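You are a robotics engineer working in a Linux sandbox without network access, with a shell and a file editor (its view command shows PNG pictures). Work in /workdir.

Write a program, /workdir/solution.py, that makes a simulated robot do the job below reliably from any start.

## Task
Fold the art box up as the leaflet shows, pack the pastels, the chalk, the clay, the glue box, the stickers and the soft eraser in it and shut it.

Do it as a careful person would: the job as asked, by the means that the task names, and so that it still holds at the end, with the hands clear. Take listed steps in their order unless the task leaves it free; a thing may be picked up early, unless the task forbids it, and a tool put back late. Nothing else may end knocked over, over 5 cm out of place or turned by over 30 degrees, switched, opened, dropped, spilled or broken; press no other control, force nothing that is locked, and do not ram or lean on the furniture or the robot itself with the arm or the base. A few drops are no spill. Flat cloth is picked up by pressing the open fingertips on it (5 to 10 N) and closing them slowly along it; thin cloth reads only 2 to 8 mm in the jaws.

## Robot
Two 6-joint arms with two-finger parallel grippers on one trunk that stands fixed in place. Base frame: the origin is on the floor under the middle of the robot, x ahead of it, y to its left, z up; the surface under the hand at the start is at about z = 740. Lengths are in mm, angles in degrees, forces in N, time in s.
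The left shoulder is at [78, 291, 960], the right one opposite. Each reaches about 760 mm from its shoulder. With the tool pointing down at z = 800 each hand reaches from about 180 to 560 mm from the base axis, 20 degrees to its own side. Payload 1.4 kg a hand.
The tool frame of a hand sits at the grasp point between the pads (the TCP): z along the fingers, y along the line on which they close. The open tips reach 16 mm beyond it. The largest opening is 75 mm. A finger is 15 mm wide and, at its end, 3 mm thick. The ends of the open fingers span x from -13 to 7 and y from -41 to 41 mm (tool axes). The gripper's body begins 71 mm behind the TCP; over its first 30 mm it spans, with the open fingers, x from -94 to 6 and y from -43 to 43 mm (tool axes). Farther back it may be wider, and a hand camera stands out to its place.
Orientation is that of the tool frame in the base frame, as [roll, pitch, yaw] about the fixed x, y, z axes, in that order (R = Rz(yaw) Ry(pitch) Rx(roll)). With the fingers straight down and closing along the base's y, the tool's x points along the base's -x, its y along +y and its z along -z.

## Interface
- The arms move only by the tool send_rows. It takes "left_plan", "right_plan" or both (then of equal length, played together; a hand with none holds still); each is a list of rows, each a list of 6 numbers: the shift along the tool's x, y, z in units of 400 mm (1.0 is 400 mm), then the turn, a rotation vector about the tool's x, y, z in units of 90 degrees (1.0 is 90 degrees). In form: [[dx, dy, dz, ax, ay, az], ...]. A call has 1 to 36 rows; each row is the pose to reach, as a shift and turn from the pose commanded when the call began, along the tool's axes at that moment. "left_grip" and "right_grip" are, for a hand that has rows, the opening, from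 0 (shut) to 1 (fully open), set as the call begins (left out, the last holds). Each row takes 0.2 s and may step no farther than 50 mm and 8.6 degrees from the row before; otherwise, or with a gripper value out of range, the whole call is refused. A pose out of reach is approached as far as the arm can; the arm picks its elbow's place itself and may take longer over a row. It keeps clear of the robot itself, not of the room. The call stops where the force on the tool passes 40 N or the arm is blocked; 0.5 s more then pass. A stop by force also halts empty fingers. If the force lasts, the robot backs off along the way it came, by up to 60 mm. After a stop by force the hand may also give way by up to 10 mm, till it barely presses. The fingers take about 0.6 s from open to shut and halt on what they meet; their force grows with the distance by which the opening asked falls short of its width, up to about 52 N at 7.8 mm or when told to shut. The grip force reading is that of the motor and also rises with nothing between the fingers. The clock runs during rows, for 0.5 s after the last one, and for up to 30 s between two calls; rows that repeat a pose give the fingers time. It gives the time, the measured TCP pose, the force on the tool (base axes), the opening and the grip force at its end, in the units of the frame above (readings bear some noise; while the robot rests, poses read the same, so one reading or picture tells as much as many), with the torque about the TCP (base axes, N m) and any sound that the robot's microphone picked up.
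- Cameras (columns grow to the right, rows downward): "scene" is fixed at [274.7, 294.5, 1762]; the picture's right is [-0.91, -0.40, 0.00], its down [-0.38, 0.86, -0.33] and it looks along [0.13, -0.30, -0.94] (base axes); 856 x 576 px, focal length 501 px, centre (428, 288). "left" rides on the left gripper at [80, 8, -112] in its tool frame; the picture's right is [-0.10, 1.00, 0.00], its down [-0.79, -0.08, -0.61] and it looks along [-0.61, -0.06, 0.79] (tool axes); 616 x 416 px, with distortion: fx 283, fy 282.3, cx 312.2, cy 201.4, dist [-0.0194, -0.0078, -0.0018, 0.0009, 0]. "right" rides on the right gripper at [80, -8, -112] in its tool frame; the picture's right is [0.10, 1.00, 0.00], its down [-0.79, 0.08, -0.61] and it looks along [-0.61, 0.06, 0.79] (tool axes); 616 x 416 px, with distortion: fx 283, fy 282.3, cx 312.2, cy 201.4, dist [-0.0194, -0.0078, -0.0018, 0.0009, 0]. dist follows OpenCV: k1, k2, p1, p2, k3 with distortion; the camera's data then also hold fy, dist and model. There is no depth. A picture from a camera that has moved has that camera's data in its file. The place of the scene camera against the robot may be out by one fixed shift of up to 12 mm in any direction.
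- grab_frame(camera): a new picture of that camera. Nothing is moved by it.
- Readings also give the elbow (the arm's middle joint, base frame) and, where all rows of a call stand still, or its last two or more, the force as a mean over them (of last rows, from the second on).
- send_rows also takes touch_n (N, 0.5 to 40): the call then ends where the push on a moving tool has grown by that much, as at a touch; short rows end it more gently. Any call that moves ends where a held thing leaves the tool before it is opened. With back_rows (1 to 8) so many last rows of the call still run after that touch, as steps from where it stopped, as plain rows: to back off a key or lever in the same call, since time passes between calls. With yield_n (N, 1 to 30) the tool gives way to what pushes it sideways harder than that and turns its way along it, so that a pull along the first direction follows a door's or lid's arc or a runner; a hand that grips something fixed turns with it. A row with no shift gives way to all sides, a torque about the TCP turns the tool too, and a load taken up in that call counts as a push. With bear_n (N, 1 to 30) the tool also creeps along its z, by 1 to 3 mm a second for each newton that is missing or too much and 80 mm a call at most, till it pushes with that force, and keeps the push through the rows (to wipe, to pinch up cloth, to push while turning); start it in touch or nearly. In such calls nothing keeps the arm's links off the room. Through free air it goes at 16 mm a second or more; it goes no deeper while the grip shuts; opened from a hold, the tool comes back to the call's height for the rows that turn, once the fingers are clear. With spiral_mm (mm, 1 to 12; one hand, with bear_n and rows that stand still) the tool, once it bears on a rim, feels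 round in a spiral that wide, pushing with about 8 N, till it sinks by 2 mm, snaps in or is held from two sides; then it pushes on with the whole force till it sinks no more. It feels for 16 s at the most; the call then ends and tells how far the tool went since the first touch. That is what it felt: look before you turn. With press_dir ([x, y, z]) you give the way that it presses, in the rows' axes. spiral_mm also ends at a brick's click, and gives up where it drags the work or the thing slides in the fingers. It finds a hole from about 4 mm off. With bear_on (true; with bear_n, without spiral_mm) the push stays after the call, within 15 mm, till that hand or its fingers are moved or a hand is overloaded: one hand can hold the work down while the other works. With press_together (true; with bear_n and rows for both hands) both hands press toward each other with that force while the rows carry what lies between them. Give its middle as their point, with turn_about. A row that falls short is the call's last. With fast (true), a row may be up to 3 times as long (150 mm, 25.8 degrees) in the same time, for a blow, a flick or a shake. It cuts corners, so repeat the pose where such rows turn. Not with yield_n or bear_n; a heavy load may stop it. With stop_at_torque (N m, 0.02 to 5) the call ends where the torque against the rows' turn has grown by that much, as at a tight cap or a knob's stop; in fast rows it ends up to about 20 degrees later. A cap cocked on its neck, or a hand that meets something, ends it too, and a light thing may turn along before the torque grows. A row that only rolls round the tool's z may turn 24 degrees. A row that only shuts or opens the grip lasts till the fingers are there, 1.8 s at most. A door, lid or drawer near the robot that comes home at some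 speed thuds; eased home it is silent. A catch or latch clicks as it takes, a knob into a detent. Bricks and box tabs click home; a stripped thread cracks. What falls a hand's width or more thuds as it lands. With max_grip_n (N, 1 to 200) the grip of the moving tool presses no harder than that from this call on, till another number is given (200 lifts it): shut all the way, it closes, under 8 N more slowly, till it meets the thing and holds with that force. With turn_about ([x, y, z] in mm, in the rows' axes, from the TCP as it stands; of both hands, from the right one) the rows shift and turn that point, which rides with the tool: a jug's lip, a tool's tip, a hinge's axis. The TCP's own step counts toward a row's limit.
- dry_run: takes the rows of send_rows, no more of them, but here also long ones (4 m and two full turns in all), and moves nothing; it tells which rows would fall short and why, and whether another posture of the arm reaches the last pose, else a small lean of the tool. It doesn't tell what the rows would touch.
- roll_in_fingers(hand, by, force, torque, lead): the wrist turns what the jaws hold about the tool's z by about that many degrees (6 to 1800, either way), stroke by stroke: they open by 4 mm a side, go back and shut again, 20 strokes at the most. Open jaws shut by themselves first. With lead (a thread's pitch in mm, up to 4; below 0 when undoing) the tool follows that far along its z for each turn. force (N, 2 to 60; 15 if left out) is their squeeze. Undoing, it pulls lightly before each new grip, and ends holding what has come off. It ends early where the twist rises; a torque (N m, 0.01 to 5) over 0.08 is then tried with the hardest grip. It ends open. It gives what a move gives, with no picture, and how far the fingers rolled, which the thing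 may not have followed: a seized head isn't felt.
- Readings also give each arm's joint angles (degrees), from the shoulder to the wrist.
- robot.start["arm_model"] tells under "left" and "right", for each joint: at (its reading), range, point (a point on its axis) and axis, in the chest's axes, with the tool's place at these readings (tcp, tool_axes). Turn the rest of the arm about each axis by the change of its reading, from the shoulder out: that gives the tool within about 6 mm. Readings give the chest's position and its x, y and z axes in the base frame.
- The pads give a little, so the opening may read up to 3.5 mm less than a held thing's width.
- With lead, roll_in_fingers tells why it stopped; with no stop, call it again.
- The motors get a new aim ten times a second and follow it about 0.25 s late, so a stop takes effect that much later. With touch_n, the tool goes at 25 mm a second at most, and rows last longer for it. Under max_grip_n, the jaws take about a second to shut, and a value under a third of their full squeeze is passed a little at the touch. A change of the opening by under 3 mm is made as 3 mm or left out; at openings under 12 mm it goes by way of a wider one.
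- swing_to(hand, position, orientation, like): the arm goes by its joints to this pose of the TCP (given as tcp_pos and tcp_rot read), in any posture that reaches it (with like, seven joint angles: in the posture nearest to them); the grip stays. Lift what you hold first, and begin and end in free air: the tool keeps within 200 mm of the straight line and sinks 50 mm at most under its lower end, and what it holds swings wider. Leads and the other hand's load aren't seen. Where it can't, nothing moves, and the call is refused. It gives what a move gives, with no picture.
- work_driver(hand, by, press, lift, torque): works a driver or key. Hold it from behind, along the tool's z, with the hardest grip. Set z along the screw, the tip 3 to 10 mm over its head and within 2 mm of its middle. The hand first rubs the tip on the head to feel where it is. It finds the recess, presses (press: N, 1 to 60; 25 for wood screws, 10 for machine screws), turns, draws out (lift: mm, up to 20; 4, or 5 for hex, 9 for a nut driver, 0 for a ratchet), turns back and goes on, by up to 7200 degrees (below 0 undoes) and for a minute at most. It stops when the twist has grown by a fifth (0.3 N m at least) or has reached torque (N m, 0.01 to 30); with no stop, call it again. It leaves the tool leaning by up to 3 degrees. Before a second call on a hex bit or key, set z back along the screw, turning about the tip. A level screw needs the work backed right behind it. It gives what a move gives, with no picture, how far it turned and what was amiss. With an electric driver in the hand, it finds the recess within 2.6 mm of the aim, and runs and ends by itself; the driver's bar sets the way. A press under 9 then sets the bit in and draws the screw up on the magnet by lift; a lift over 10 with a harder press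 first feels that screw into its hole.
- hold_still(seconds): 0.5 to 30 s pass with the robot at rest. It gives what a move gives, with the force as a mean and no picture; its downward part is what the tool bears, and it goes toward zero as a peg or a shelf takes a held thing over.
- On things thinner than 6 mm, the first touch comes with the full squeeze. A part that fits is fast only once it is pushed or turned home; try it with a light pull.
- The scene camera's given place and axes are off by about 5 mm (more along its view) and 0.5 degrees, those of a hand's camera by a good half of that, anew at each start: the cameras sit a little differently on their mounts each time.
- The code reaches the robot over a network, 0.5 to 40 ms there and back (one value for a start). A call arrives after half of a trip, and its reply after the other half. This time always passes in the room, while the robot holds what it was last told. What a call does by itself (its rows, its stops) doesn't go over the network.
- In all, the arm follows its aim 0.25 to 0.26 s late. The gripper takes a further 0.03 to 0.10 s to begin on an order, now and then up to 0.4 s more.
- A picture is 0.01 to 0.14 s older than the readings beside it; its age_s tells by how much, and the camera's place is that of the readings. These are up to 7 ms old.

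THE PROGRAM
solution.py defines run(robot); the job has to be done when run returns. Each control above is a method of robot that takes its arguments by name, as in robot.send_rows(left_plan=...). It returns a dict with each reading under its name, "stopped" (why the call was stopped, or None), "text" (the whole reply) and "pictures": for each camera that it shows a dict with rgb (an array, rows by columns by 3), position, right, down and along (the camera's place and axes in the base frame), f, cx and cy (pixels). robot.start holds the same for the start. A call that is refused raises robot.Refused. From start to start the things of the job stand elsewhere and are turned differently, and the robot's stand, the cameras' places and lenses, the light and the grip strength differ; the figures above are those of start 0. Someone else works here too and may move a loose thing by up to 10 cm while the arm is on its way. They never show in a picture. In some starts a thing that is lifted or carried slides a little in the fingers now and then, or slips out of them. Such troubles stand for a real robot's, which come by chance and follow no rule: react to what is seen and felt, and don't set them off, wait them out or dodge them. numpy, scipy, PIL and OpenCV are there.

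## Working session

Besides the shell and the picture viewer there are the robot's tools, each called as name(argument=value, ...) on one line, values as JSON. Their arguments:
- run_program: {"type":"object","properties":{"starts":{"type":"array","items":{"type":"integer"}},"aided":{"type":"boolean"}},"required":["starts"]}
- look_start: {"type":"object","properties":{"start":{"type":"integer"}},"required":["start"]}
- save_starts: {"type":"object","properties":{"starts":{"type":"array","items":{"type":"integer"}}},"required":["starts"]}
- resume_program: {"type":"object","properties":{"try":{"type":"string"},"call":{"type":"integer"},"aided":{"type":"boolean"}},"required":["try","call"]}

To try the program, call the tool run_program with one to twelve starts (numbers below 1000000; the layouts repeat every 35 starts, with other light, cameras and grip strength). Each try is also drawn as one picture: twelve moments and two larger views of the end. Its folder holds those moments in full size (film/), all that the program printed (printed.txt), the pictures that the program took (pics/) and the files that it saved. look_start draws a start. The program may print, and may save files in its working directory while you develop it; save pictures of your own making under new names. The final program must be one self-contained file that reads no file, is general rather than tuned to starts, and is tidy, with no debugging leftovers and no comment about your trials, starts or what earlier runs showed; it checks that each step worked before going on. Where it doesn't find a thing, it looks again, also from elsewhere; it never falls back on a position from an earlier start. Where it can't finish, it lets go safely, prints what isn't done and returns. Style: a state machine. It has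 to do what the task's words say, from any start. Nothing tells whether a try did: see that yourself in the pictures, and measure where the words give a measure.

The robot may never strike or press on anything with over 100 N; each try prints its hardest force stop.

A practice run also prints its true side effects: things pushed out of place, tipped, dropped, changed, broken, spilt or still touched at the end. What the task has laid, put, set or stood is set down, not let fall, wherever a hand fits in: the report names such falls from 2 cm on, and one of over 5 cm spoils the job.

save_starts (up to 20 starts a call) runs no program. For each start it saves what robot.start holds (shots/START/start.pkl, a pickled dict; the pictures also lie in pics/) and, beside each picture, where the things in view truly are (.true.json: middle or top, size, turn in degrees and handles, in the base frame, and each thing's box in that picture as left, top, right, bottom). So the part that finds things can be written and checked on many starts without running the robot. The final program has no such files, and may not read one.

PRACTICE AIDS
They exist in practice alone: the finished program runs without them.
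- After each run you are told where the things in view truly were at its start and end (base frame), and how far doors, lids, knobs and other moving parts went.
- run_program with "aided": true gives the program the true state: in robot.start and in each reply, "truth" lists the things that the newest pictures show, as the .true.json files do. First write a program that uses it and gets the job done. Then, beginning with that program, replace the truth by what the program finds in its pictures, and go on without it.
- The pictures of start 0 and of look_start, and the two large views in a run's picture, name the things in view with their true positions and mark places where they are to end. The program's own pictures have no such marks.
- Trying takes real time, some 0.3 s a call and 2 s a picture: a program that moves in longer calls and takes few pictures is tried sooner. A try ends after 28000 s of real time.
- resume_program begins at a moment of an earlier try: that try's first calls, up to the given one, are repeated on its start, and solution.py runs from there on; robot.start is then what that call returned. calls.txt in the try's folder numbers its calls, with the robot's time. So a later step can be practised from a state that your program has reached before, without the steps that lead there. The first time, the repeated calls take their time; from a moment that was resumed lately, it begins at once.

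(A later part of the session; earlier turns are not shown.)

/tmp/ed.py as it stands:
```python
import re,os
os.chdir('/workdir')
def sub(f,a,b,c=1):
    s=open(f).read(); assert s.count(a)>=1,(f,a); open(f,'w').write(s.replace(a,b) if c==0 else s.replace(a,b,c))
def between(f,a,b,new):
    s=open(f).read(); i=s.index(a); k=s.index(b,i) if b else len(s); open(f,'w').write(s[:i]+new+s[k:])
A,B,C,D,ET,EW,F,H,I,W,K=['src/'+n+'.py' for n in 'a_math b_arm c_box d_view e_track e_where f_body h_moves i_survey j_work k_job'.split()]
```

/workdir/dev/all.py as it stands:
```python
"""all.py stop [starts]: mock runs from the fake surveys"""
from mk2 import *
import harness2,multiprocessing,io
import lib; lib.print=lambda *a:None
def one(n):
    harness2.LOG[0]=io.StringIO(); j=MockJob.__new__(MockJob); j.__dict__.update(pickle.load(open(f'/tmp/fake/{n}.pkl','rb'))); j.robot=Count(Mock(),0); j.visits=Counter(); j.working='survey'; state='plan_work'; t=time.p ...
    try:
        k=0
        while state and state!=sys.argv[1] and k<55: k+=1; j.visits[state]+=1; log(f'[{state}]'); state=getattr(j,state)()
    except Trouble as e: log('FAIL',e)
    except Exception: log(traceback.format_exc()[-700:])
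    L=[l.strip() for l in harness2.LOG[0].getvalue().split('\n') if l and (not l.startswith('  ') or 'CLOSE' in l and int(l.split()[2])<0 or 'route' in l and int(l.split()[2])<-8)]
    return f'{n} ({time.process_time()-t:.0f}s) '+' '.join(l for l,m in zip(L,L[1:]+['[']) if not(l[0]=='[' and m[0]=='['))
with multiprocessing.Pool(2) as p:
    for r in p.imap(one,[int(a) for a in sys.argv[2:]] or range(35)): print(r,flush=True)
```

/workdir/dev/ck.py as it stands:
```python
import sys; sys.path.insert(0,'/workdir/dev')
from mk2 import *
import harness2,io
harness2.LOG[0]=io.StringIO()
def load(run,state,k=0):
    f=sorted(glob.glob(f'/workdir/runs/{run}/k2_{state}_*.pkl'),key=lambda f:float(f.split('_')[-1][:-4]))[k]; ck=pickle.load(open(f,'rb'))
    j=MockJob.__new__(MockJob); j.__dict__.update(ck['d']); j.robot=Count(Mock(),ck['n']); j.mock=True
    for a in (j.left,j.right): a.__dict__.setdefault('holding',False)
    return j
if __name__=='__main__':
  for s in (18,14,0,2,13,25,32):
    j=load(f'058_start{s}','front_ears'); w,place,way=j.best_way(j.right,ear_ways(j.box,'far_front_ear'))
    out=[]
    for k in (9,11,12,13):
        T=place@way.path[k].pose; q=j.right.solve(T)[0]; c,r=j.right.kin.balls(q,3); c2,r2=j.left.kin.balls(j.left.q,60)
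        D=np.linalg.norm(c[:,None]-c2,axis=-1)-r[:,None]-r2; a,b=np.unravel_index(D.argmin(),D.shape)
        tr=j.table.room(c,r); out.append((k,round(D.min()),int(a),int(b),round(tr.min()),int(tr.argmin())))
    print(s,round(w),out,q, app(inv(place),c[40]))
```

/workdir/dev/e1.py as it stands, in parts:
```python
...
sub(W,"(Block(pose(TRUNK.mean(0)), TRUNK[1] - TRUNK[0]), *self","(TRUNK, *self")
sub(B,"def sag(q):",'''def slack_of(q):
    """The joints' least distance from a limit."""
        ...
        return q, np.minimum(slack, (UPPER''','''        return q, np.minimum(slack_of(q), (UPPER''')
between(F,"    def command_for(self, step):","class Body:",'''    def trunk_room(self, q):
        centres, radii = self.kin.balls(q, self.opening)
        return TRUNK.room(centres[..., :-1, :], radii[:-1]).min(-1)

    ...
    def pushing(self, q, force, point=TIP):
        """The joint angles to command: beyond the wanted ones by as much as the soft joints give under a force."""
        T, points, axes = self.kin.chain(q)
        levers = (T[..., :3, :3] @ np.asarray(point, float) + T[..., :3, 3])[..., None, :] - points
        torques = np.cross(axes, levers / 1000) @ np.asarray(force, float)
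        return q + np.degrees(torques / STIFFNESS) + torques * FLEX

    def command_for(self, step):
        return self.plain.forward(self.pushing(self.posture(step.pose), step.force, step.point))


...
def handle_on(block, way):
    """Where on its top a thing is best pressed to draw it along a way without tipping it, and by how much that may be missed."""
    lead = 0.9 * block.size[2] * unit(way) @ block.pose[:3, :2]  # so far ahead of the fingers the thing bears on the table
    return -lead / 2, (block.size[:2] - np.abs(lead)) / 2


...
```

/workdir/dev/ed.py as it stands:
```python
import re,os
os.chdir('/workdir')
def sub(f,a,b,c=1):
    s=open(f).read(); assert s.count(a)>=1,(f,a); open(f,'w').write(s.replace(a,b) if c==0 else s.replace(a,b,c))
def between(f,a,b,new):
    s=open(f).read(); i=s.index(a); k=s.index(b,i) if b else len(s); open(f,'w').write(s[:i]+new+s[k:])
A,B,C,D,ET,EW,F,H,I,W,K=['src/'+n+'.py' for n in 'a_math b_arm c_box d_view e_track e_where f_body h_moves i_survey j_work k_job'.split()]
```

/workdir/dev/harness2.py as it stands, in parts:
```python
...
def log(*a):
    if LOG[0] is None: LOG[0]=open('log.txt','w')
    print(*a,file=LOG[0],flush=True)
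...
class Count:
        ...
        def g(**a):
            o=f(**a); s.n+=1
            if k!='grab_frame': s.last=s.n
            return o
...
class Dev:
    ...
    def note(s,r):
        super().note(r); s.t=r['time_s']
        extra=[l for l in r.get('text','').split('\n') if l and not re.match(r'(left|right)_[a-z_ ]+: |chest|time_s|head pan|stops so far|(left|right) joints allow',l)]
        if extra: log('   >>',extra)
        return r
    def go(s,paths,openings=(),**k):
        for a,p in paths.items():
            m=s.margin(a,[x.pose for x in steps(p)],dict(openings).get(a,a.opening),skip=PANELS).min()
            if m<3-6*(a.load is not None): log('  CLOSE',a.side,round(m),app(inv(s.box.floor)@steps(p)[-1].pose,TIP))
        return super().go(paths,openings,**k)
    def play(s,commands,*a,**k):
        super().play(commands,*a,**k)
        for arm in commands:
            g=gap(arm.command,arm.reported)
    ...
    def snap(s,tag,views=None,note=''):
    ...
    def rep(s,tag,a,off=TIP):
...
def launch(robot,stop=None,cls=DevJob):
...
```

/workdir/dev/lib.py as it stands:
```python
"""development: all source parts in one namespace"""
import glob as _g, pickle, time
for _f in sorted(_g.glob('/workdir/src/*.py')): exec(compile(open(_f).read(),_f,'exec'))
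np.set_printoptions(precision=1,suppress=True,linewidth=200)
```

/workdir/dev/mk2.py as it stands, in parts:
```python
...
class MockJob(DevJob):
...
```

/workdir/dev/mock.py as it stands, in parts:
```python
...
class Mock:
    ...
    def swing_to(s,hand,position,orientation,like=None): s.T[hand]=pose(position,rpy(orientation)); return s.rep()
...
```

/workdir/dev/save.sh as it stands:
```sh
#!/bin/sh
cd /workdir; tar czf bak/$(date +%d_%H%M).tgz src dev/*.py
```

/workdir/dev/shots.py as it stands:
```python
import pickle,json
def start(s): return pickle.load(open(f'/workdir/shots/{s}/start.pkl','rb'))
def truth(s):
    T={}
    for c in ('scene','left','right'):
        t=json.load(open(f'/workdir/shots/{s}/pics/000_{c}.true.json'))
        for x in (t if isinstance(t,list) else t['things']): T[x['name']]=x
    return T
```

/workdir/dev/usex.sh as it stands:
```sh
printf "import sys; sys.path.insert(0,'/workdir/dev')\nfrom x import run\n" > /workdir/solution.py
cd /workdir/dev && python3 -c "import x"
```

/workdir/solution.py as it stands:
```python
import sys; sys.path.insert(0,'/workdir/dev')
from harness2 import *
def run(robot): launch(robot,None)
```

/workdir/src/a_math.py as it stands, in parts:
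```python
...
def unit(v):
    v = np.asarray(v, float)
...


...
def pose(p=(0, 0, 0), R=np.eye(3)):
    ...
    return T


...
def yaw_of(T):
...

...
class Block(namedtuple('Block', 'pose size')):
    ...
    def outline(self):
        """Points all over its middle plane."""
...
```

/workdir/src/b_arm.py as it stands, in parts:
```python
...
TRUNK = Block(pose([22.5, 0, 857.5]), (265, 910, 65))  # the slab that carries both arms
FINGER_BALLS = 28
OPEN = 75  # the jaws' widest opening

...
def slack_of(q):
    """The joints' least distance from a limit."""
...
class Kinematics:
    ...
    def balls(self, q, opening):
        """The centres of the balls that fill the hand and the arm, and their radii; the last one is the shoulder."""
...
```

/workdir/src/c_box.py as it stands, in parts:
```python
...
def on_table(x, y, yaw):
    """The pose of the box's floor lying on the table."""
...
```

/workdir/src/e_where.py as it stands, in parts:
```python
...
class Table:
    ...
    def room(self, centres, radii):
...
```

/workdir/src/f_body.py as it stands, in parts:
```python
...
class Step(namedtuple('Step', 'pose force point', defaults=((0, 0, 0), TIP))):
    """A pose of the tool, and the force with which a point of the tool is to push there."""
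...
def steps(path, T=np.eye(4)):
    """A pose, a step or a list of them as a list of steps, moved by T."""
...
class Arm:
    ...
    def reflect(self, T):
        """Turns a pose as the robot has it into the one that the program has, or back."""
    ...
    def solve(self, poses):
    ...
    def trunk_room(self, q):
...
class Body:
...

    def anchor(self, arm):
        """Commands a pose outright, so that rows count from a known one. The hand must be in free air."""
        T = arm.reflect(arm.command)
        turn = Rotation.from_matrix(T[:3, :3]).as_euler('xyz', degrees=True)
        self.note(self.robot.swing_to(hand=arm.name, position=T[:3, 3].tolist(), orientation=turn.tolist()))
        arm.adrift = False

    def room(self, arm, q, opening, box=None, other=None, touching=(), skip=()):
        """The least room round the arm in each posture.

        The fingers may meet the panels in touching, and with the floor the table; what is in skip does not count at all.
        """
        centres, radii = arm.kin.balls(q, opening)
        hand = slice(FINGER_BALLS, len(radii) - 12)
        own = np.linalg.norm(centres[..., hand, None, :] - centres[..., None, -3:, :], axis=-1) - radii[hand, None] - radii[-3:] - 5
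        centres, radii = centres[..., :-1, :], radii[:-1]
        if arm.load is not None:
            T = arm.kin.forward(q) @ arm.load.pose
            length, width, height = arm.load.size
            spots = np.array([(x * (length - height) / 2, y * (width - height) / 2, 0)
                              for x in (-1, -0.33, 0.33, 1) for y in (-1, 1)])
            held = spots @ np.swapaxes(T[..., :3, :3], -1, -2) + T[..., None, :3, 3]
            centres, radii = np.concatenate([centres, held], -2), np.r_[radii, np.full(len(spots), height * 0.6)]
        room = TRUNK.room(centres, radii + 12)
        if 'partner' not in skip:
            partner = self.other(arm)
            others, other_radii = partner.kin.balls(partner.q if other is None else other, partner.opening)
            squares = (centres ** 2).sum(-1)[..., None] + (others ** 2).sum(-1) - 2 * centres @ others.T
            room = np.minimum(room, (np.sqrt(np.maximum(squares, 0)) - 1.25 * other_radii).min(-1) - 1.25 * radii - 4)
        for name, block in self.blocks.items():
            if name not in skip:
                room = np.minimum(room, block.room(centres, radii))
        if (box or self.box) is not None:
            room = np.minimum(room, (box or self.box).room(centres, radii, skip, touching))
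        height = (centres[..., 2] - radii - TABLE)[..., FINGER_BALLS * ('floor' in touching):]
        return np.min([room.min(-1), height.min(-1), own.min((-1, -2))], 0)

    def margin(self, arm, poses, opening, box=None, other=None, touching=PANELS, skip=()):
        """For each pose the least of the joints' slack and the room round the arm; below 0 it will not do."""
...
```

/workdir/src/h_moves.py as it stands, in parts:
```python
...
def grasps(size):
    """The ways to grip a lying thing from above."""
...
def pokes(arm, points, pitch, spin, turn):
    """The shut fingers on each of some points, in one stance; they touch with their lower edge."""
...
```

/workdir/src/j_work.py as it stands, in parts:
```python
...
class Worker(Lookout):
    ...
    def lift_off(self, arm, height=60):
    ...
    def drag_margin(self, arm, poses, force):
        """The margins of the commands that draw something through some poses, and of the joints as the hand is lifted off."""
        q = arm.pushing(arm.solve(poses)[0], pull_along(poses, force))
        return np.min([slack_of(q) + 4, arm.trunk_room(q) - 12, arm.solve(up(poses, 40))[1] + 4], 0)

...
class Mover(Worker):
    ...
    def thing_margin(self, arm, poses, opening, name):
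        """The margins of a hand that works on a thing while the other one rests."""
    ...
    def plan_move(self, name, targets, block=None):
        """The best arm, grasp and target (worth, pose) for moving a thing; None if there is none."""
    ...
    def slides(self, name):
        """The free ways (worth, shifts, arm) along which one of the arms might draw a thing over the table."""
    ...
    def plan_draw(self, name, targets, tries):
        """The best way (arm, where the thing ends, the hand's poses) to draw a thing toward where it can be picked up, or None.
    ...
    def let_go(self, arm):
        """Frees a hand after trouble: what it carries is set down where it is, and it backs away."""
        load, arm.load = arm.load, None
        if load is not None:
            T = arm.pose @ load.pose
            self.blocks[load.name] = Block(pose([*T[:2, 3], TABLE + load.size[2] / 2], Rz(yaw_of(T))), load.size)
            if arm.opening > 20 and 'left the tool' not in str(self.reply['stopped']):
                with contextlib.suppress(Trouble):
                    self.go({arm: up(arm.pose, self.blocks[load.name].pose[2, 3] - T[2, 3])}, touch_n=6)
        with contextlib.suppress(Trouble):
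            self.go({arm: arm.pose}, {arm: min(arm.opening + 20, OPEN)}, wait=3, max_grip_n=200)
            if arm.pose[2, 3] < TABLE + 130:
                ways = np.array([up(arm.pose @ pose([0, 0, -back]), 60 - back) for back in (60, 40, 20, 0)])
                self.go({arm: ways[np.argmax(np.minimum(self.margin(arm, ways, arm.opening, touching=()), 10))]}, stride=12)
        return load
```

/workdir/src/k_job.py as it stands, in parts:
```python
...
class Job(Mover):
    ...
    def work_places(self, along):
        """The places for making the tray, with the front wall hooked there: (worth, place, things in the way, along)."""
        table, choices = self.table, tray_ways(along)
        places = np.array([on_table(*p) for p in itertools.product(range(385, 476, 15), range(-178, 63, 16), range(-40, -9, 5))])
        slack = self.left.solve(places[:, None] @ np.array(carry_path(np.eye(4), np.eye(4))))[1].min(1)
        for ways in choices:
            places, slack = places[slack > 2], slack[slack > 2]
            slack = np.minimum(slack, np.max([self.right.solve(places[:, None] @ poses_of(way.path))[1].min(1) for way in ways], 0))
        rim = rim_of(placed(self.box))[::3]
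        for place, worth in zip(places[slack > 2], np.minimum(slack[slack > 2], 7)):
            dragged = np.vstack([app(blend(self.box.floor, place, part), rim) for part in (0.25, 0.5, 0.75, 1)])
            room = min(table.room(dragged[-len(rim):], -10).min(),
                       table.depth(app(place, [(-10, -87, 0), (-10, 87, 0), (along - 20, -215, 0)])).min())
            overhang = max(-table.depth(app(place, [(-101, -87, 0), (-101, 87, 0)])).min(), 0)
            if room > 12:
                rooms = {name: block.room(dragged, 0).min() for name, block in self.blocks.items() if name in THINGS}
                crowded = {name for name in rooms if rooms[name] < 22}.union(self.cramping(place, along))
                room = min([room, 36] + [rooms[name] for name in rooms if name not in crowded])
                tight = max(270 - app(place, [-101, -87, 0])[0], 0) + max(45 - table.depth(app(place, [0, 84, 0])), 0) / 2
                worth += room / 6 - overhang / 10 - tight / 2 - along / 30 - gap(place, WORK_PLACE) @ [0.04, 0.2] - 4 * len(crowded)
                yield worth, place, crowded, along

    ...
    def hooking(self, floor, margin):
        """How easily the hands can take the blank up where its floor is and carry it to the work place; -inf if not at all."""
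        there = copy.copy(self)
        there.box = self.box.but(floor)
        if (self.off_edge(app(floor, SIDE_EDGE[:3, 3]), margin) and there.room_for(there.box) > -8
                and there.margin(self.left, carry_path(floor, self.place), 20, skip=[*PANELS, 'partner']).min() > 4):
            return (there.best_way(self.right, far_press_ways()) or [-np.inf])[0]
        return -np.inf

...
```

```bash
cd /workdir; cat > dev/e5.py <<'E'
from ed import *
sub(K,"skip=[*PANELS, 'partner']).min() > 4):","skip=[*PANELS, 'partner']).min() > 2):")
sub(K,"itertools.product(range(385, 476, 15), range(-178, 63, 16), range(-40, -9, 5))","itertools.product(range(370, 476, 15), range(-194, 63, 16), range(-40, 1, 5))")
sub(F,'''    def trunk_room(self, q):
        centres, radii = self.kin.balls(q, self.opening)
        return TRUNK.room(centres[..., :-1, :], radii[:-1]).min(-1)''','''    def trunk_room(self, q, berth=0):
        """How far the arm keeps from the trunk; the camera needs berth more."""
        centres, radii = self.kin.balls(q, self.opening)
        radii[CAMERA_BALL] += berth
        return TRUNK.room(centres[..., :-1, :], radii[:-1]).min(-1)''')
sub(B,'FINGER_BALLS = 28\n','FINGER_BALLS, CAMERA_BALL = 28, 40\n')
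sub(W,'arm.trunk_room(q) - 12','arm.trunk_room(q, 22) - 12')
sub(F,'''    def anchor(self, arm):
        """Commands a pose outright, so that rows count from a known one. The hand must be in free air."""
        T = arm.reflect(arm.command)
''','''    def anchor(self, arm, command=None):
        """Commands a pose outright, so that rows count from a known one. The pose must be in free air."""
        command = arm.command if command is None else command
        T = arm.reflect(command)
''')
sub(F,'''orientation=turn.tolist()))
        arm.adrift = False''','''orientation=turn.tolist()))
        arm.command, arm.adrift = command, False''')
between(W,'''            if arm.pose[2, 3] < TABLE + 130:''','''        return load''','''        if arm.pose[2, 3] < TABLE + 130:
            ways = np.array([up(arm.pose @ pose([0, 0, -back]), 60 - back) for back in (60, 40, 20, 0)])
            clear = Step(ways[np.argmax(np.minimum(self.margin(arm, ways, arm.opening, touching=()), 10))])
            try:
                self.go({arm: clear}, stride=12)
            except Trouble:
                with contextlib.suppress(Trouble, self.robot.Refused):
                    self.anchor(arm, arm.command_for(clear))
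''')
E
python3 dev/e5.py; tail -22 src/j_work.py; cd dev; python3 mk2.py -
```

```text
            raise Trouble(f'the {name} cannot be moved to a better place')

    def let_go(self, arm):
        """Frees a hand after trouble: what it carries is set down where it is, and it backs away."""
        load, arm.load = arm.load, None
        if load is not None:
            T = arm.pose @ load.pose
            self.blocks[load.name] = Block(pose([*T[:2, 3], TABLE + load.size[2] / 2], Rz(yaw_of(T))), load.size)
            if arm.opening > 20 and 'left the tool' not in str(self.reply['stopped']):
                with contextlib.suppress(Trouble):
                    self.go({arm: up(arm.pose, self.blocks[load.name].pose[2, 3] - T[2, 3])}, touch_n=6)
        with contextlib.suppress(Trouble):
            self.go({arm: arm.pose}, {arm: min(arm.opening + 20, OPEN)}, wait=3, max_grip_n=200)
        if arm.pose[2, 3] < TABLE + 130:
            ways = np.array([up(arm.pose @ pose([0, 0, -back]), 60 - back) for back in (60, 40, 20, 0)])
            clear = Step(ways[np.argmax(np.minimum(self.margin(arm, ways, arm.opening, touching=()), 10))])
            try:
                self.go({arm: clear}, stride=12)
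            except Trouble:
                with contextlib.suppress(Trouble, self.robot.Refused):
                    self.anchor(arm, arm.command_for(clear))
        return load
```

resume_program(try="070_start7", call=109, aided=true)

```text
start 7: the program ran to its end; ended at 327 s after 178 calls; force stops 0; side effects: art box on the floor; picture: runs/071_start7/film.png
truly, at the start (base frame, mm): art box middle [358.0, -341.0, 741.0], turned -66.0 degrees; pastels middle [771.0, -144.0, 748.0], turned -113.0 degrees; art box inside top [360.0, -340.0, 743.0], turned -66.0 degrees; chalk middle [713.0, 35.0, 750.0], turned -68.0 degrees; clay middle [643.0, -70.0, 749.0], turned -38.0 degrees; glue box middle [379.0, -687.0, 750.0], turned -41.0 degrees; stickers middle [67.0, -482.0, 750.0], turned 125.0 degrees; soft eraser middle [321.0, -582.0, 748.0], turned 133.0 degrees; art box inner wall middle [200.0, -410.0, 741.0], turned to -0.0 degrees (shut 90.0, open 0.0); art box right front ear middle [307.0, -503.0, 741.0], turned to -0.0 degrees (shut 90.0, open 0.0); art box wall top middle [227.0, -399.0, 741.0], turned to -0.0 degrees (shut 90.0, open 0.0); art box front wall middle [255.0, -387.0, 741.0], turned to -0.0 degrees (shut 90.0, open 0.0); art box right side middle [410.0, -458.0, 741.0], turned to 0.0 degrees (shut 90.0, open 0.0); art box left front ear middle [204.0, -269.0, 741.0], turned to -0.0 degrees (shut 90.0, open 0.0); art box left side middle [306.0, -224.0, 741.0], turned to 0.0 degrees (shut 90.0, open 0.0)
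truly, at the end (base frame, mm): art box middle [358.0, 165.0, 28.0], turned 154.0 degrees; pastels middle [771.0, -144.0, 748.0], turned -113.0 degrees; art box inside top [359.0, 166.0, 26.0], turned 154.0 degrees; chalk middle [713.0, 35.0, 750.0], turned -68.0 degrees; clay middle [657.0, -59.0, 749.0], turned -63.0 degrees; glue box middle [379.0, -687.0, 750.0], turned -41.0 degrees; stickers middle [67.0, -482.0, 750.0], turned 125.0 degrees; soft eraser middle [321.0, -582.0, 748.0], turned 133.0 degrees; art kit leaflet middle [636.0, -572.0, 873.0], turned -140.0 degrees
truly, parts that move: art box inner wall turns from 90 (shut) to 0 (open) degrees: -0 at the start, -0 to -0 on the way, -0 at the end; art box right front ear turns from 90 (shut) to 0 (open) degrees: -0 at the start, -0 to -0 on the way, 0 at the end; art box wall top turns from 90 (shut) to 0 (open) degrees: -0 at the start, -0 to -0 on the way, 0 at the end; art box front wall turns from 90 (shut) to 0 (open) degrees: -0 at the start, -0 to -0 on the way, -0 at the end; art box right side turns from 90 (shut) to 0 (open) degrees: 0 at the start, 0 to 0 on the way, 0 at the end; art box left front ear turns from 90 (shut) to 0 (open) degrees: -0 at the start, -0 to -0 on the way, 0 at the end; art box left side turns from 90 (shut) to 0 (open) degrees: 0 at the start, 0 to 0 on the way, 0 at the end; art box left back ear turns from 90 (shut) to 0 (open) degrees: 0 at the start, 0 to 0 on the way, 0 at the end
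```

```bash
cd /workdir; cat runs/071_start7/log.txt | cut -c1-220 | head -14; sed -n '109,120p' runs/071_start7/calls.txt; ls runs/071_start7/film
```

```text
resume /workdir/runs/070_start7/k2_recover_186.10.pkl 186.1
   >> ["left hand out of reach, approached as far as the arm can: row 1 (row 1: the arm would meet the robot's body; short by 23.0 mm and 4.0 degrees)"]
   >> ["left hand out of reach, approached as far as the arm can: row 1 (row 1: the arm would meet the robot's body; short by 12.0 mm and 2.0 degrees)"]
   >> ['heard: thud']
  lost 0.01
  lost 0.18
PRINT recover: the box is not where it was
== recover at call 145, 220 s, cpu 2.8
  lost 0.19
  lost 0.18
PRINT recover: the box is not where it was
== recover at call 180, 248 s, cpu 2.7
  lost 0.18
  lost 0.16
109 186.1 s send_rows
110 187.8 s send_rows
111 189.6 s send_rows
112 190.8 s send_rows
113 191.5 s send_rows
114 193.1 s send_rows
115 193.8 s swing_to
116 197.1 s send_rows
117 197.9 s swing_to
118 197.9 s grab_frame
119 198.0 s grab_frame
120 198.0 s grab_frame
00_0s.png
01_55s.png
02_86s.png
03_129s.png
04_186s.png
05_217s.png
06_238s.png
07_264s.png
08_291s.png
09_309s.png
10_321s.png
11_327s.png
```

```bash
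cd /workdir/dev; cat > x.py <<'E'
from harness2 import *
class X(DevJob):
    def recover(s):
        a=s.left; s.let_go(s.right); s.rep('start',a)
        T=up(a.reported,60); turn=Rotation.from_matrix(T[:3,:3]).as_euler('xyz',degrees=True)
        try: s.note(s.robot.swing_to(hand='left',position=T[:3,3].tolist(),orientation=turn.tolist())); log('swung',a.reported[:3,3])
        except Exception as e:
            log('refused',e)
            try: s.play({a:[pose([25,0,0])@a.command]},{}); log('ahead',a.reported[:3,3],a.force)
            except Trouble as e: log('x',e)
            try: s.go({a:a.pose},wait=2); log('eased',a.reported[:3,3],a.force)
            except Trouble as e: log('x',e)
            try: s.lift_off(a); log('lifted',a.reported[:3,3],a.force)
            except Trouble as e: log('x',e)
        s.snap('after')
        return None
def run(robot): launch(robot,None,X)
E
sh usex.sh
```

```text
(no output)
```

resume_program(try="070_start7", call=109, aided=true)

```text
start 7: the program ran to its end; ended at 191 s after 6 calls; force stops 0; side effects: none; picture: runs/072_start7/film.png
truly, at the start (base frame, mm): art box middle [358.0, -341.0, 741.0], turned -66.0 degrees; pastels middle [771.0, -144.0, 748.0], turned -113.0 degrees; art box inside top [360.0, -340.0, 743.0], turned -66.0 degrees; chalk middle [713.0, 35.0, 750.0], turned -68.0 degrees; clay middle [643.0, -70.0, 749.0], turned -38.0 degrees; glue box middle [379.0, -687.0, 750.0], turned -41.0 degrees; stickers middle [67.0, -482.0, 750.0], turned 125.0 degrees; soft eraser middle [321.0, -582.0, 748.0], turned 133.0 degrees; art box inner wall middle [200.0, -410.0, 741.0], turned to -0.0 degrees (shut 90.0, open 0.0); art box right front ear middle [307.0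, -503.0, 741.0], turned to -0.0 degrees (shut 90.0, open 0.0); art box wall top middle [227.0, -399.0, 741.0], turned to -0.0 degrees (shut 90.0, open 0.0); art box front wall middle [255.0, -387.0, 741.0], turned to -0.0 degrees (shut 90.0, open 0.0); art box right side middle [410.0, -458.0, 741.0], turned to 0.0 degrees (shut 90.0, open 0.0); art box left front ear middle [204.0, -269.0, 741.0], turned to -0.0 degrees (shut 90.0, open 0.0); art box left side middle [306.0, -224.0, 741.0], turned to 0.0 degrees (shut 90.0, open 0.0)
truly, at the end (base frame, mm): art box middle [301.0, -298.0, 742.0], turned -50.0 degrees; pastels middle [771.0, -144.0, 748.0], turned -113.0 degrees; art box inside top [303.0, -297.0, 743.0], turned -50.0 degrees; chalk middle [713.0, 35.0, 750.0], turned -68.0 degrees; clay middle [643.0, -70.0, 749.0], turned -38.0 degrees; glue box middle [379.0, -687.0, 750.0], turned -41.0 degrees; soft eraser middle [321.0, -582.0, 748.0], turned 133.0 degrees; art box back wall middle [388.0, -225.0, 741.0], turned to -0.0 degrees (shut 90.0, open 0.0); art box left back ear middle [305.0, -128.0, 742.0], turned to 0.0 degrees (shut 90.0, open 0.0); art box front wall middle [215.0, -371.0, 742.0], turned to 0.0 degrees (shut 90.0, open 0.0); art box right side middle [384.0, -396.0, 742.0], turned to 0.0 degrees (shut 90.0, open 0.0); art box wall top middle [192.0, -390.0, 742.0], turned to -0.0 degrees (shut 90.0, open 0.0); art box left side middle [219.0, -200.0, 742.0], turned to 0.0 degrees (shut 90.0, open 0.0); art box right front ear middle [298.0, -469.0, 742.0], turned to 0.0 degrees (shut 90.0, open 0.0); art box lid middle [470.0, -156.0, 741.0], turned to 0.0 degrees (shut 90.0, open 0.0); art box left lid wing middle [397.0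, -63.0, 742.0], turned to 0.1 degrees (shut 90.0, open 0.0)
truly, parts that move: art box inner wall turns from 90 (shut) to 0 (open) degrees: -0 at the start, -0 to -0 on the way, -0 at the end; art box right front ear turns from 90 (shut) to 0 (open) degrees: -0 at the start, -0 to -0 on the way, 0 at the end; art box wall top turns from 90 (shut) to 0 (open) degrees: -0 at the start, -0 to -0 on the way, -0 at the end; art box front wall turns from 90 (shut) to 0 (open) degrees: -0 at the start, -0 to -0 on the way, 0 at the end; art box right side turns from 90 (shut) to 0 (open) degrees: 0 at the start, 0 to 0 on the way, 0 at the end; art box left front ear turns from 90 (shut) to 0 (open) degrees: -0 at the start, -0 to -0 on the way, -0 at the end; art box left side turns from 90 (shut) to 0 (open) degrees: 0 at the start, 0 to 0 on the way, 0 at the end; art box left back ear turns from 90 (shut) to 0 (open) degrees: 0 at the start, 0 to 0 on the way, 0 at the end
```

```bash
cd /workdir; cat runs/072_start7/log.txt | cut -c1-320
```

```text
resume /workdir/runs/070_start7/k2_recover_186.10.pkl 186.1
  start: l tip [-69.5  97.7  -0.8] err [13.8 18.8 -4.5] [0.7 0.3 2.8] F [3.9 2.4 9.7] w 0.0
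swung [ 342.  -186.   817.8]
SNAP 0 after  [ 303. -301.] -55 err [ 3.7 -2.3 -4.8] tilt 0 
== None at call 112, 190 s, cpu 0.2
```

```bash
cd /workdir; cat > dev/e6.py <<'E'
from ed import *
sub(F,'''    def trunk_room(self, q, berth=0):
        """How far the arm keeps from the trunk; the camera needs berth more."""
        centres, radii = self.kin.balls(q, self.opening)
        radii[CAMERA_BALL] += berth
        return TRUNK.room(centres[..., :-1, :], radii[:-1]).min(-1)''','''    def trunk_room(self, q):
        centres, radii = self.kin.balls(q, self.opening)
        return clear_of_trunk(centres[..., :-1, :], radii[:-1]).min(-1)''')
sub(F,'''        room = TRUNK.room(centres, radii + 12)''','''        room = clear_of_trunk(centres, radii + 12)''')
sub(B,'''def sag(q):''','''def clear_of_trunk(centres, radii):
    """The room between the trunk and the balls that fill an arm; the robot wants more of it for the camera."""
    return TRUNK.room(centres, radii + 16 * (np.arange(len(radii)) == CAMERA_BALL))


def sag(q):''')
sub(W,'arm.trunk_room(q, 22) - 12','arm.trunk_room(q) - 16')
between(W,'''            clear = Step(ways''','''        return load''','''            ways = steps(list(ways[np.argsort(-np.minimum(self.margin(arm, ways, arm.opening, touching=()), 10), kind='stable')]))
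            try:
                self.go({arm: ways[0]}, stride=12)
            except Trouble:
                for way in ways:
                    with contextlib.suppress(Trouble, self.robot.Refused):
                        self.anchor(arm, arm.command_for(way))
                        break
''')
E
python3 dev/e6.py; cd dev; (time python3 fake.py $(seq 0 2 34)) > /tmp/f1.txt 2>&1 & (cd /workdir/dev; python3 fake.py $(seq 1 2 33) > /tmp/f2.txt 2>&1); wait; cat /tmp/f1.txt /tmp/f2.txt | cut -c1-150 | sort -n | head -50; cat /workdir/dev/brief.py
```

```text
0 [] [523. -47.] -22 [305.   0.] 0 [([0.0, -1.0], 472)]
real	0m9.725s
sys	0m0.717s
user	0m8.728s
1 [] [451. -93.] -18 [255.   0.] 0 [([0.0, 1.0], 800), ([0.0, -1.0], 476)]
2 [] [399. -88.] 6 [255.   0.] 0 [([0.0, 1.0], 736), ([0.0, -1.0], 520)]
3 [] [386. -65.] 33 [205.   0.] 0 [([0.0, 1.0], 788), ([0.0, -1.0], 472)]
4 [] [ 420. -366.] -38 [ 218. -218.] -45 [([0.7, -0.7], 990), ([-0.7, -0.7], 362)]
5 [] [386. -16.] 12 [205.   0.] 0 [([0.0, -1.0], 424)]
6 [] [364. -77.] -25 [205.   0.] 0 [([0.0, -1.0], 472)]
7 [] [ 358. -341.] -66 [ 218. -218.] -45 [([0.7, -0.7], 976), ([-0.7, -0.7], 379)]
8 [] [410.  90.] 28 [205.   0.] 0 [([0.0, 1.0], 576), ([0.0, -1.0], 664)]
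9 [] [484. -66.] -26 [305.   0.] 0 [([0.0, -1.0], 476)]
10 [] [ 413. -158.] 36 [205.   0.] 0 [([0.0, 1.0], 796), ([0.0, -1.0], 580)]
11 [] [ 510. -111.] -23 [305.   0.] 0 [([0.0, 1.0], 760), ([0.0, -1.0], 472)]
12 [] [472. -49.] 26 [255.   0.] 0 [([0.0, 1.0], 760), ([0.0, -1.0], 472)]
13 [] [ 450. -109.] 5 [305.   0.] 0 [([0.0, 1.0], 708), ([0.0, -1.0], 524)]
14 [] [403.  -8.] 13 [255.   0.] 0 [([0.0, -1.0], 472)]
15 [] [398. -75.] 10 [255.   0.] 0 [([0.0, 1.0], 768), ([0.0, -1.0], 472)]
16 [] [ 413. -116.] 26 [255.   0.] 0 [([0.0, -1.0], 524)]
17 [] [388. -19.] 33 [205.   0.] 0 [([0.0, -1.0], 476)]
18 [] [391.  58.] 0 [255.   0.] 0 [([0.0, -1.0], 424)]
19 [] [ 503. -105.] -13 [305.   0.] 0 [([0.0, -1.0], 576)]
20 [] [ 421. -136.] -25 [255.   0.] 0 [([0.0, -1.0], 524)]
21 [] [ 521. -101.] 13 [255.   0.] 0 [([0.0, -1.0], 528)]
22 [] [367. -99.] 20 [205.   0.] 0 [([0.0, 1.0], 664), ([0.0, -1.0], 576)]
23 [] [ 450. -146.] -5 [255.   0.] 0 [([0.0, -1.0], 528)]
24 [] [ 503. -173.] -14 [355.   0.] 0 [([0.0, -1.0], 580)]
25 [] [ 461. -111.] -1 [255.   0.] 0 [([0.0, 1.0], 776), ([0.0, -1.0], 524)]
26 [] [413. -97.] 5 [205.   0.] 0 [([0.0, -1.0], 476)]
27 [] [ 442. -141.] -20 [255.   0.] 0 [([0.0, 1.0], 804), ([0.0, -1.0], 528)]
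28 [] [542. -69.] 32 [305.   0.] 0 [([0.0, 1.0], 800), ([0.0, -1.0], 476)]
29 [] [463. -37.] 22 [305.   0.] 0 [([0.0, 1.0], 800), ([0.0, -1.0], 472)]
30 [] [480. -93.] 0 [255.   0.] 0 [([0.0, 1.0], 528)]
31 [] [499. -80.] -20 [305.   0.] 0 [([0.0, 1.0], 780), ([0.0, -1.0], 476)]
32 [] [430.  37.] 26 [255.   0.] 0 [([0.0, -1.0], 424)]
33 [] [ 446. -127.] 5 [255.   0.] 0 [([0.0, 1.0], 716), ([0.0, -1.0], 572)]
34 [] [525.  17.] 25 [355.   0.] 0 [([0.0, -1.0], 424)]
import sys,re
for l in open(sys.argv[1]):
    if not re.match(r'\d+ \(',l): continue
    l=re.sub(r'\[(front_ears|back_ears|fold_wings|raise_lid|fold_flap|set_box|lower_lid)\] plan -?\d+ ?(\(array\(\[[^\]]*\]\), -?\d+\) ?)?','',l)
    l=re.sub(r'\[drag_blank\] drag 9 2 \[[^\]]*\] -?\d+','D',l).replace('[plan_work] work','').replace('[hook_side] plan','H')
    print(re.sub(r'\s+',' ',l)[:330])
```

```bash
cd /workdir/dev; time python3 all.py - 4 7 2>&1 | cut -c1-2500
```

```text
4 (54s) [plan_work] work -19.7 [ 400. -130.] -15 [(410, -328, -15), (400, -130, -15)] {'chalk', 'clay', 'pastels'} ['pastels', 'clay'] 0 draw pastels [653.  64.] [566.  14.] [drag_blank] drag 9 2 [ 410. -328.] -15 [drag_blank] drag 8 2 [ 402. -168.] -15 CLOSE right -17 [-61.5  75.6   1.4] [drag_blank] drag 9 2 [ 400. -130.] -15 [hook_side] plan 7 [front_ears] plan 12 [front_ears] plan -27 [front_ears] plan 6 (array([ 407., -130.]), -15) [back_ears] plan 13 [back_ears] plan 6 (array([ 420., -130.]), 26) [raise_lid] plan 5 (array([ 445., -130.]), -6) [fold_wings] plan 12 (array([ 470., -130.]), -6) [fold_wings] plan 14 (array([ 470., -130.]), 26) [fold_wings] plan 16 [fold_wings] plan 19 [fold_flap] plan 5 (array([ 445., -105.]), -14) [set_box] plan -1 (array([ 420., -180.]), 10) [pack] draw chalk [702. -84.] [602. -84.] [pack] draw glue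 box [  88. -512.] [ 268. -512.] [lower_lid] plan 8 (array([ 395., -155.]), 10)
7 (59s) [plan_work] work -11.7 [ 400. -130.] -15 [(279, -276, -28), (400, -130, -15)] {'clay'} [] 0 [drag_blank] drag 8 2 [ 314. -304.] -45 [drag_blank] drag 9 2 [ 279. -276.] -28 [drag_blank] drag 9 2 [ 390. -141.] -16 CLOSE right -45 [121.9 176.5   1.4] [hook_side] plan 7 [front_ears] plan 12 [front_ears] plan -27 [front_ears] plan 6 (array([ 407., -130.]), -15) [back_ears] plan 13 [back_ears] plan 6 (array([ 420., -130.]), 26) [raise_lid] plan 5 (array([ 445., -130.]), -6) [fold_wings] plan 12 (array([ 470., -130.]), -6) [fold_wings] plan 14 (array([ 470., -130.]), 26) [fold_wings] plan 16 [fold_wings] plan 19 [fold_flap] plan 5 (array([ 445., -105.]), -14) [set_box] plan -1 (array([ 420., -180.]), 10) [pack] draw pastels [ 771. -144.] [ 644. -271.] CLOSE right -1 [342.9 -28.3  19.1] CLOSE right -1 [318.4 -45.7  19.1] [pack] draw chalk [713.  35.] [661.  65.] CLOSE left -1 [337.5 152.   23.1] CLOSE left -1 [329.9 158.4  23.1] CLOSE left -1 [314.6 171.3  23.1] CLOSE left -1 [291.6 190.6  23.1] draw chalk [661.  65.] [591. -56.] [pack] FAIL the stickers cannot be moved to a better place
real	0m59.775s
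user	1m53.492s
sys	0m0.196s
```

```bash
cd /workdir/dev; grep -n "def hand_down" -A8 ../src/*.py; cat > q15.py <<'E'
from ck import *
j=load('070_start7','plan_work',0); name='stickers'; b=j.blocks[name]; a=j.right; print(b.pose[:3,3],yaw_of(b.pose))
j.box=j.box.but(on_table(420,-155,0),**{k:90 for k in ('near','far','front','top','inner')})
st=list(itertools.product(range(-60,1,10),range(-180,180,20),range(-90,91,15)))
for off in ([0,0,0],[0,-12,0],[10,-10,0]):
    P=np.array([pokes(a,[app(b.pose,[0,0,10])+off],*s)[0] for s in st])
    m=np.min([j.thing_margin(a,up(P,h),0,name) for h in (0,40)],0)
    q=a.pushing(a.solve(P)[0],9*np.array([.4,0,-1])); d=np.minimum(slack_of(q)+4,a.trunk_room(q)-16)
    k=np.argsort(-np.minimum(m,d))[:12]; print([(st[i],round(m[i]),round(d[i])) for i in k])
G=grasps(b.size); P=b.pose@np.array([g.pose for g in G]); m=np.min([j.thing_margin(a,up(P,h),OPEN,name) for h in (0,20,40)],0); print(np.sort(m)[-5:])
print(sorted([(round(w),s[-1][:2].round().tolist(),arm.side) for w,s,arm in j.slides(name)])[::-1][:70])
E
python3 q15.py
```

```text
../src/h_moves.py:23:def hand_down(heading=0, pitch=0, roll=0, spin=0):
../src/h_moves.py-24-    """Fingers down with the camera looking along heading; pitch tips them ahead and roll to the left."""
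../src/h_moves.py-25-    return Rz(heading) @ Ry(-pitch) @ Rx(roll) @ Rz(spin) @ FRONT_GRIP
../src/h_moves.py-26-
../src/h_moves.py-27-
../src/h_moves.py-28-def press_path(x, y, R, force):
../src/h_moves.py-29-    """The fingertips come down on the card and hold it on the table."""
../src/h_moves.py-30-    T = tip_at([x, y, CARD / 2], R)
../src/h_moves.py-31-    return [Step(up(T, 40)), Step(up(T, 8)), Step(T), Step(T, (0, 0, -force))]
[  69.4 -481.8  750. ] 35.25825357603867
[((-40, 20, 45), 12, 20), ((-50, 40, 45), 8, 21), ((-40, 40, 45), 7, 8), ((-50, 0, 45), 8, 7), ((-30, 20, 45), 6, 5), ((-50, 20, 45), 4, 31), ((-30, 40, 30), 4, 4), ((-60, -120, 60), 4, 19), ((-50, -120, 60), 3, 9), ((-50, 20, 60), 2, 23), ((-50, -140, 60), 7, 1), ((-60, -120, 75), 0, 10)]
[((-40, 20, 45), 18, 27), ((-30, 20, 45), 18, 13), ((-40, 20, 60), 9, 16), ((-50, 0, 45), 8, 18), ((-50, 0, 60), 8, 11), ((-40, 0, 45), 12, 7), ((-60, -140, 75), 7, 9), ((-50, 20, 60), 5, 29), ((-50, 20, 45), 5, 33), ((-40, 0, 60), 10, 4), ((-30, 20, 60), 3, 3), ((-50, 40, 60), 2, 17)]
[((-40, 20, 45), 19, 24), ((-30, 20, 30), 11, 11), ((-30, 20, 45), 13, 10), ((-50, -120, 60), 9, 16), ((-40, 40, 45), 9, 13), ((-50, 40, 45), 9, 24), ((-40, 20, 30), 8, 28), ((-60, -120, 75), 8, 15), ((-50, 0, 45), 8, 15), ((-50, -140, 60), 8, 9), ((-50, 0, 60), 8, 7), ((-40, 0, 45), 10, 5)]
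[-4.5 -4.1 -3.3 -1.5 -0.9]
[(29, [127.0, -127.0], 'right'), (27, [99.0, -99.0], 'right'), (26, [156.0, -90.0], 'right'), (26, [121.0, -70.0], 'right'), (25, [71.0, -71.0], 'right'), (24, [174.0, -47.0], 'right'), (24, [135.0, -36.0], 'right'), (24, [87.0, -50.0], 'right'), (23, [180.0, 0.0], 'right'), (23, [42.0, -42.0], 'right'), (22, [97.0, -26.0], 'right'), (22, [52.0, -30.0], 'right'), (21, [140.0, 0.0], 'right'), (21, [58.0, -16.0], 'right'), (21, [50.0, -87.0], 'right'), (21, [22.0, -13.0], 'right'), (21, [18.0, -18.0], 'right'), (21, [13.0, -22.0], 'right'), (21, [6.0, -24.0], 'right'), (20, [174.0, 47.0], 'right'), (20, [100.0, 0.0], 'right'), (20, [60.0, 0.0], 'right'), (20, [30.0, -52.0], 'right'), (20, [25.0, 0.0], 'right'), (20, [24.0, -6.0], 'right'), (20, [-0.0, -25.0], 'right'), (19, [135.0, 36.0], 'right'), (19, [24.0, 6.0], 'right'), (19, [22.0, 12.0], 'right'), (18, [97.0, 26.0], 'right'), (18, [58.0, 16.0], 'right'), (18, [18.0, 18.0], 'right'), (18, [-6.0, -24.0], 'right'), (17, [156.0, 90.0], 'right'), (17, [70.0, -121.0], 'right'), (17, [52.0, 30.0], 'right'), (17, [-13.0, -22.0], 'right'), (17, [-18.0, -18.0], 'right'), (17, [-22.0, -13.0], 'right'), (17, [-24.0, -6.0], 'right'), (16, [121.0, 70.0], 'right'), (16, [87.0, 50.0], 'right'), (16, [42.0, 42.0], 'right'), (16, [13.0, 22.0], 'right'), (15, [16.0, -58.0], 'right'), (14, [71.0, 71.0], 'right'), (14, [6.0, 24.0], 'right'), (14, [-25.0, 0.0], 'right'), (13, [127.0, 127.0], 'right'), (13, [99.0, 99.0], 'right'), (12, [0.0, 25.0], 'right'), (11, [30.0, 52.0], 'right'), (11, [-24.0, 6.0], 'right'), (10, [-6.0, 24.0], 'right'), (9, [-0.0, -60.0], 'right'), (9, [-22.0, 12.0], 'right'), (8, [-12.0, 22.0], 'right'), (8, [-18.0, 18.0], 'right'), (2, [50.0, 87.0], 'right'), (1, [16.0, 58.0], 'right'),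 (-3, [127.0, 127.0], 'left'), (-4, [99.0, 99.0], 'left'), (-6, [71.0, 71.0], 'left'), (-7, [156.0, 90.0], 'left'), (-7, [121.0, 70.0], 'left'), (-7, [87.0, 50.0], 'left'), (-7, [42.0, 42.0], 'left'), (-8, [52.0, 30.0], 'left'), (-8, [18.0, 18.0], 'left'), (-9, [58.0, 16.0], 'left')]
```

```bash
cd /workdir; cat > dev/e7.py <<'E'
from ed import *
between(H,'CLOSE_STANCES =','\n\ndef stretch','''ALL_STANCES = list(itertools.product((-50, -40, -30, -15, 0, 18, 32, 41, 50, 60), (0, 20, -20, 50, -50, 90, -90), (0, 25, -25, 45, -45)))
''')
between(W,'''        def ways(arm, shifts):''','''        for _, shifts, arm in sorted(self.slides''','''        def strain(stance):
            return np.abs(stance) @ [0.17, 0.03, 0.03] + 8 * (abs(stance[0]) > 45)

        @functools.cache
        def stances(arm):
            toward = unit((arm.kin.base - block.pose[:3, 3]) * [1, 1, 0])
            points = np.outer((-12, 0, 12), toward) + up(block.pose, block.size[2] / 2)[:3, 3]
            margins = self.thing_margin(arm, np.array([pokes(arm, points, *stance) for stance in ALL_STANCES]), 0, name).max(1)
            worths = {stance: min(margin, 20) - strain(stance) for stance, margin in zip(ALL_STANCES, margins) if margin > 0}
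            return sorted(worths, key=worths.get)[-25:]

        def ways(arm, shifts):
            toward = unit((arm.kin.base - block.pose[:3, 3]) * [1, 1, 0]) @ block.pose[:3, :2]
            middle, spare = handle_on(block, shifts[-1])
            offsets = [np.clip(part * toward, np.minimum(11 - spare, 0), np.maximum(spare - 11, 0)) for part in (0, 30, -30)]
            for offset, stance in itertools.product(offsets, stances(arm)):
                poses = pokes(arm, app(block.pose, [*middle + offset, block.size[2] / 2]) + shifts, *stance)
                margin = arm.solve(poses)[1].min() > 3 and min(self.drag_margin(arm, poses, DRAW_FORCE).min(), 15)
                margin = margin > 3 and min(self.thing_margin(arm, poses, 0, name).min(), margin)
                if margin > 3:
                    yield margin - strain(stance) - np.linalg.norm(offset) / 4, poses

''')
E
python3 dev/e7.py; cat > dev/q16.py <<'E'
"""draw plans for every thing of some layouts, with the finished box at its packing place"""
from ck import *
import multiprocessing
def one(n):
    j=MockJob.__new__(MockJob); j.__dict__.update(pickle.load(open(f'/tmp/fake/{n}.pkl','rb'))); j.robot=Count(Mock(),0); out=[]
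    P=on_table(420,-155,-6) if n in(4,7) else on_table(max(380,j.table.pose[0,3]+72),-20,10)
    j.box=Box(P).but(**{k:90 for k in ('near','far','front','top','inner','near_front_ear','far_front_ear','near_back_ear','far_back_ear','near_wing','far_wing')},back=22,flap=80)
    all_=dict(j.blocks)
    for name in THINGS:
        if name not in all_ or j.box.room(all_[name].outline(),0).min()<5: continue
        j.blocks=dict(all_); tg=[(0,P@pose([0,0,12],Rz(y))) for y in range(0,360,90)]; t=time.process_time(); s=''
        for k in range(4):
            if j.plan_move(name,tg): break
            p=j.plan_draw(name,tg,0)
            if p is None: s+=' NONE'; break
            T=p[2][0]; s+=f' {p[0].side[0]}{(p[1].pose[:2,3]-j.blocks[name].pose[:2,3]).round().astype(int).tolist()} lean {np.degrees(np.arccos(-T[2,2])):.0f} y{T[2,1]:.1f}'; j.blocks[name]=p[1]
        if s: out.append(f'{name[:4]}{all_[name].pose[:2,3].round().astype(int).tolist()}{s} ({time.process_time()-t:.0f}s)')
    return n,out
with multiprocessing.Pool(2) as p:
    for n,o in p.imap(one,[int(a) for a in sys.argv[1:]] or range(35)):
        if o: print(n,' | '.join(o),flush=True)
E
cd dev; time python3 q16.py
```

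```text
0 chal[407, 266] l[97, -26] lean 60 y-0.7 (1s)
4 glue[88, -512] r[180, 0] lean 40 y0.2 (0s) | chal[702, -84] r[-90, -156] lean 41 y0.7 (1s) | clay[505, 8] NONE (0s)
6 chal[275, 279] l[47, 174] lean 15 y0.2 (7s)
7 past[771, -144] r[-127, -127] lean 60 y-0.7 (0s) | stic[67, -482] r[127, -127] lean 30 y0.2 (0s) | chal[713, 35] l[-52, 30] lean 60 y0.3 (0s) | clay[643, -70] r[-24, 6] lean 41 y-0.5 (1s)
9 clay[399, 245] l[60, 0] lean 60 y-0.9 (0s)
10 past[297, 263] l[90, 156] lean 40 y0.5 (1s) | clay[410, 275] l[60, 0] lean 30 y0.4 (1s)
11 soft[737, -361] r[-156, 90] lean 41 y0.7 (0s)
12 clay[672, 400] l[-174, 47] lean 41 y0.0 (1s)
19 stic[756, -469] r[-100, 0] lean 60 y0.9 (0s) | clay[389, 228] l[42, 42] lean 60 y-0.9 l[-18, 18] lean 15 y0.0 (7s)
21 chal[744, 279] l[-180, 0] lean 50 y-0.8 (0s) | clay[345, 253] l[140, 0] lean 60 y-0.7 (0s)
23 past[320, 320] l[156, -90] lean 15 y0.1 (1s)
24 past[449, 272] l[26, 97] lean 60 y-0.9 (0s) | soft[741, -478] r[-174, 47] lean 60 y0.7 (0s)
27 chal[389, 285] l[87, -50] lean 15 y0.1 (1s)
31 past[372, 261] l[100, 0] lean 60 y-0.7 (1s) | clay[684, 344] l[-156, -90] lean 32 y-0.5 (1s)
33 clay[621, 105] l[-71, -71] lean 32 y-0.2 (1s)
real	0m17.186s
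user	0m32.393s
sys	0m0.464s
```

```bash
cd /workdir/dev; python3 mk2.py -; cd ..; sh dev/save.sh
```

```text
(no output)
```

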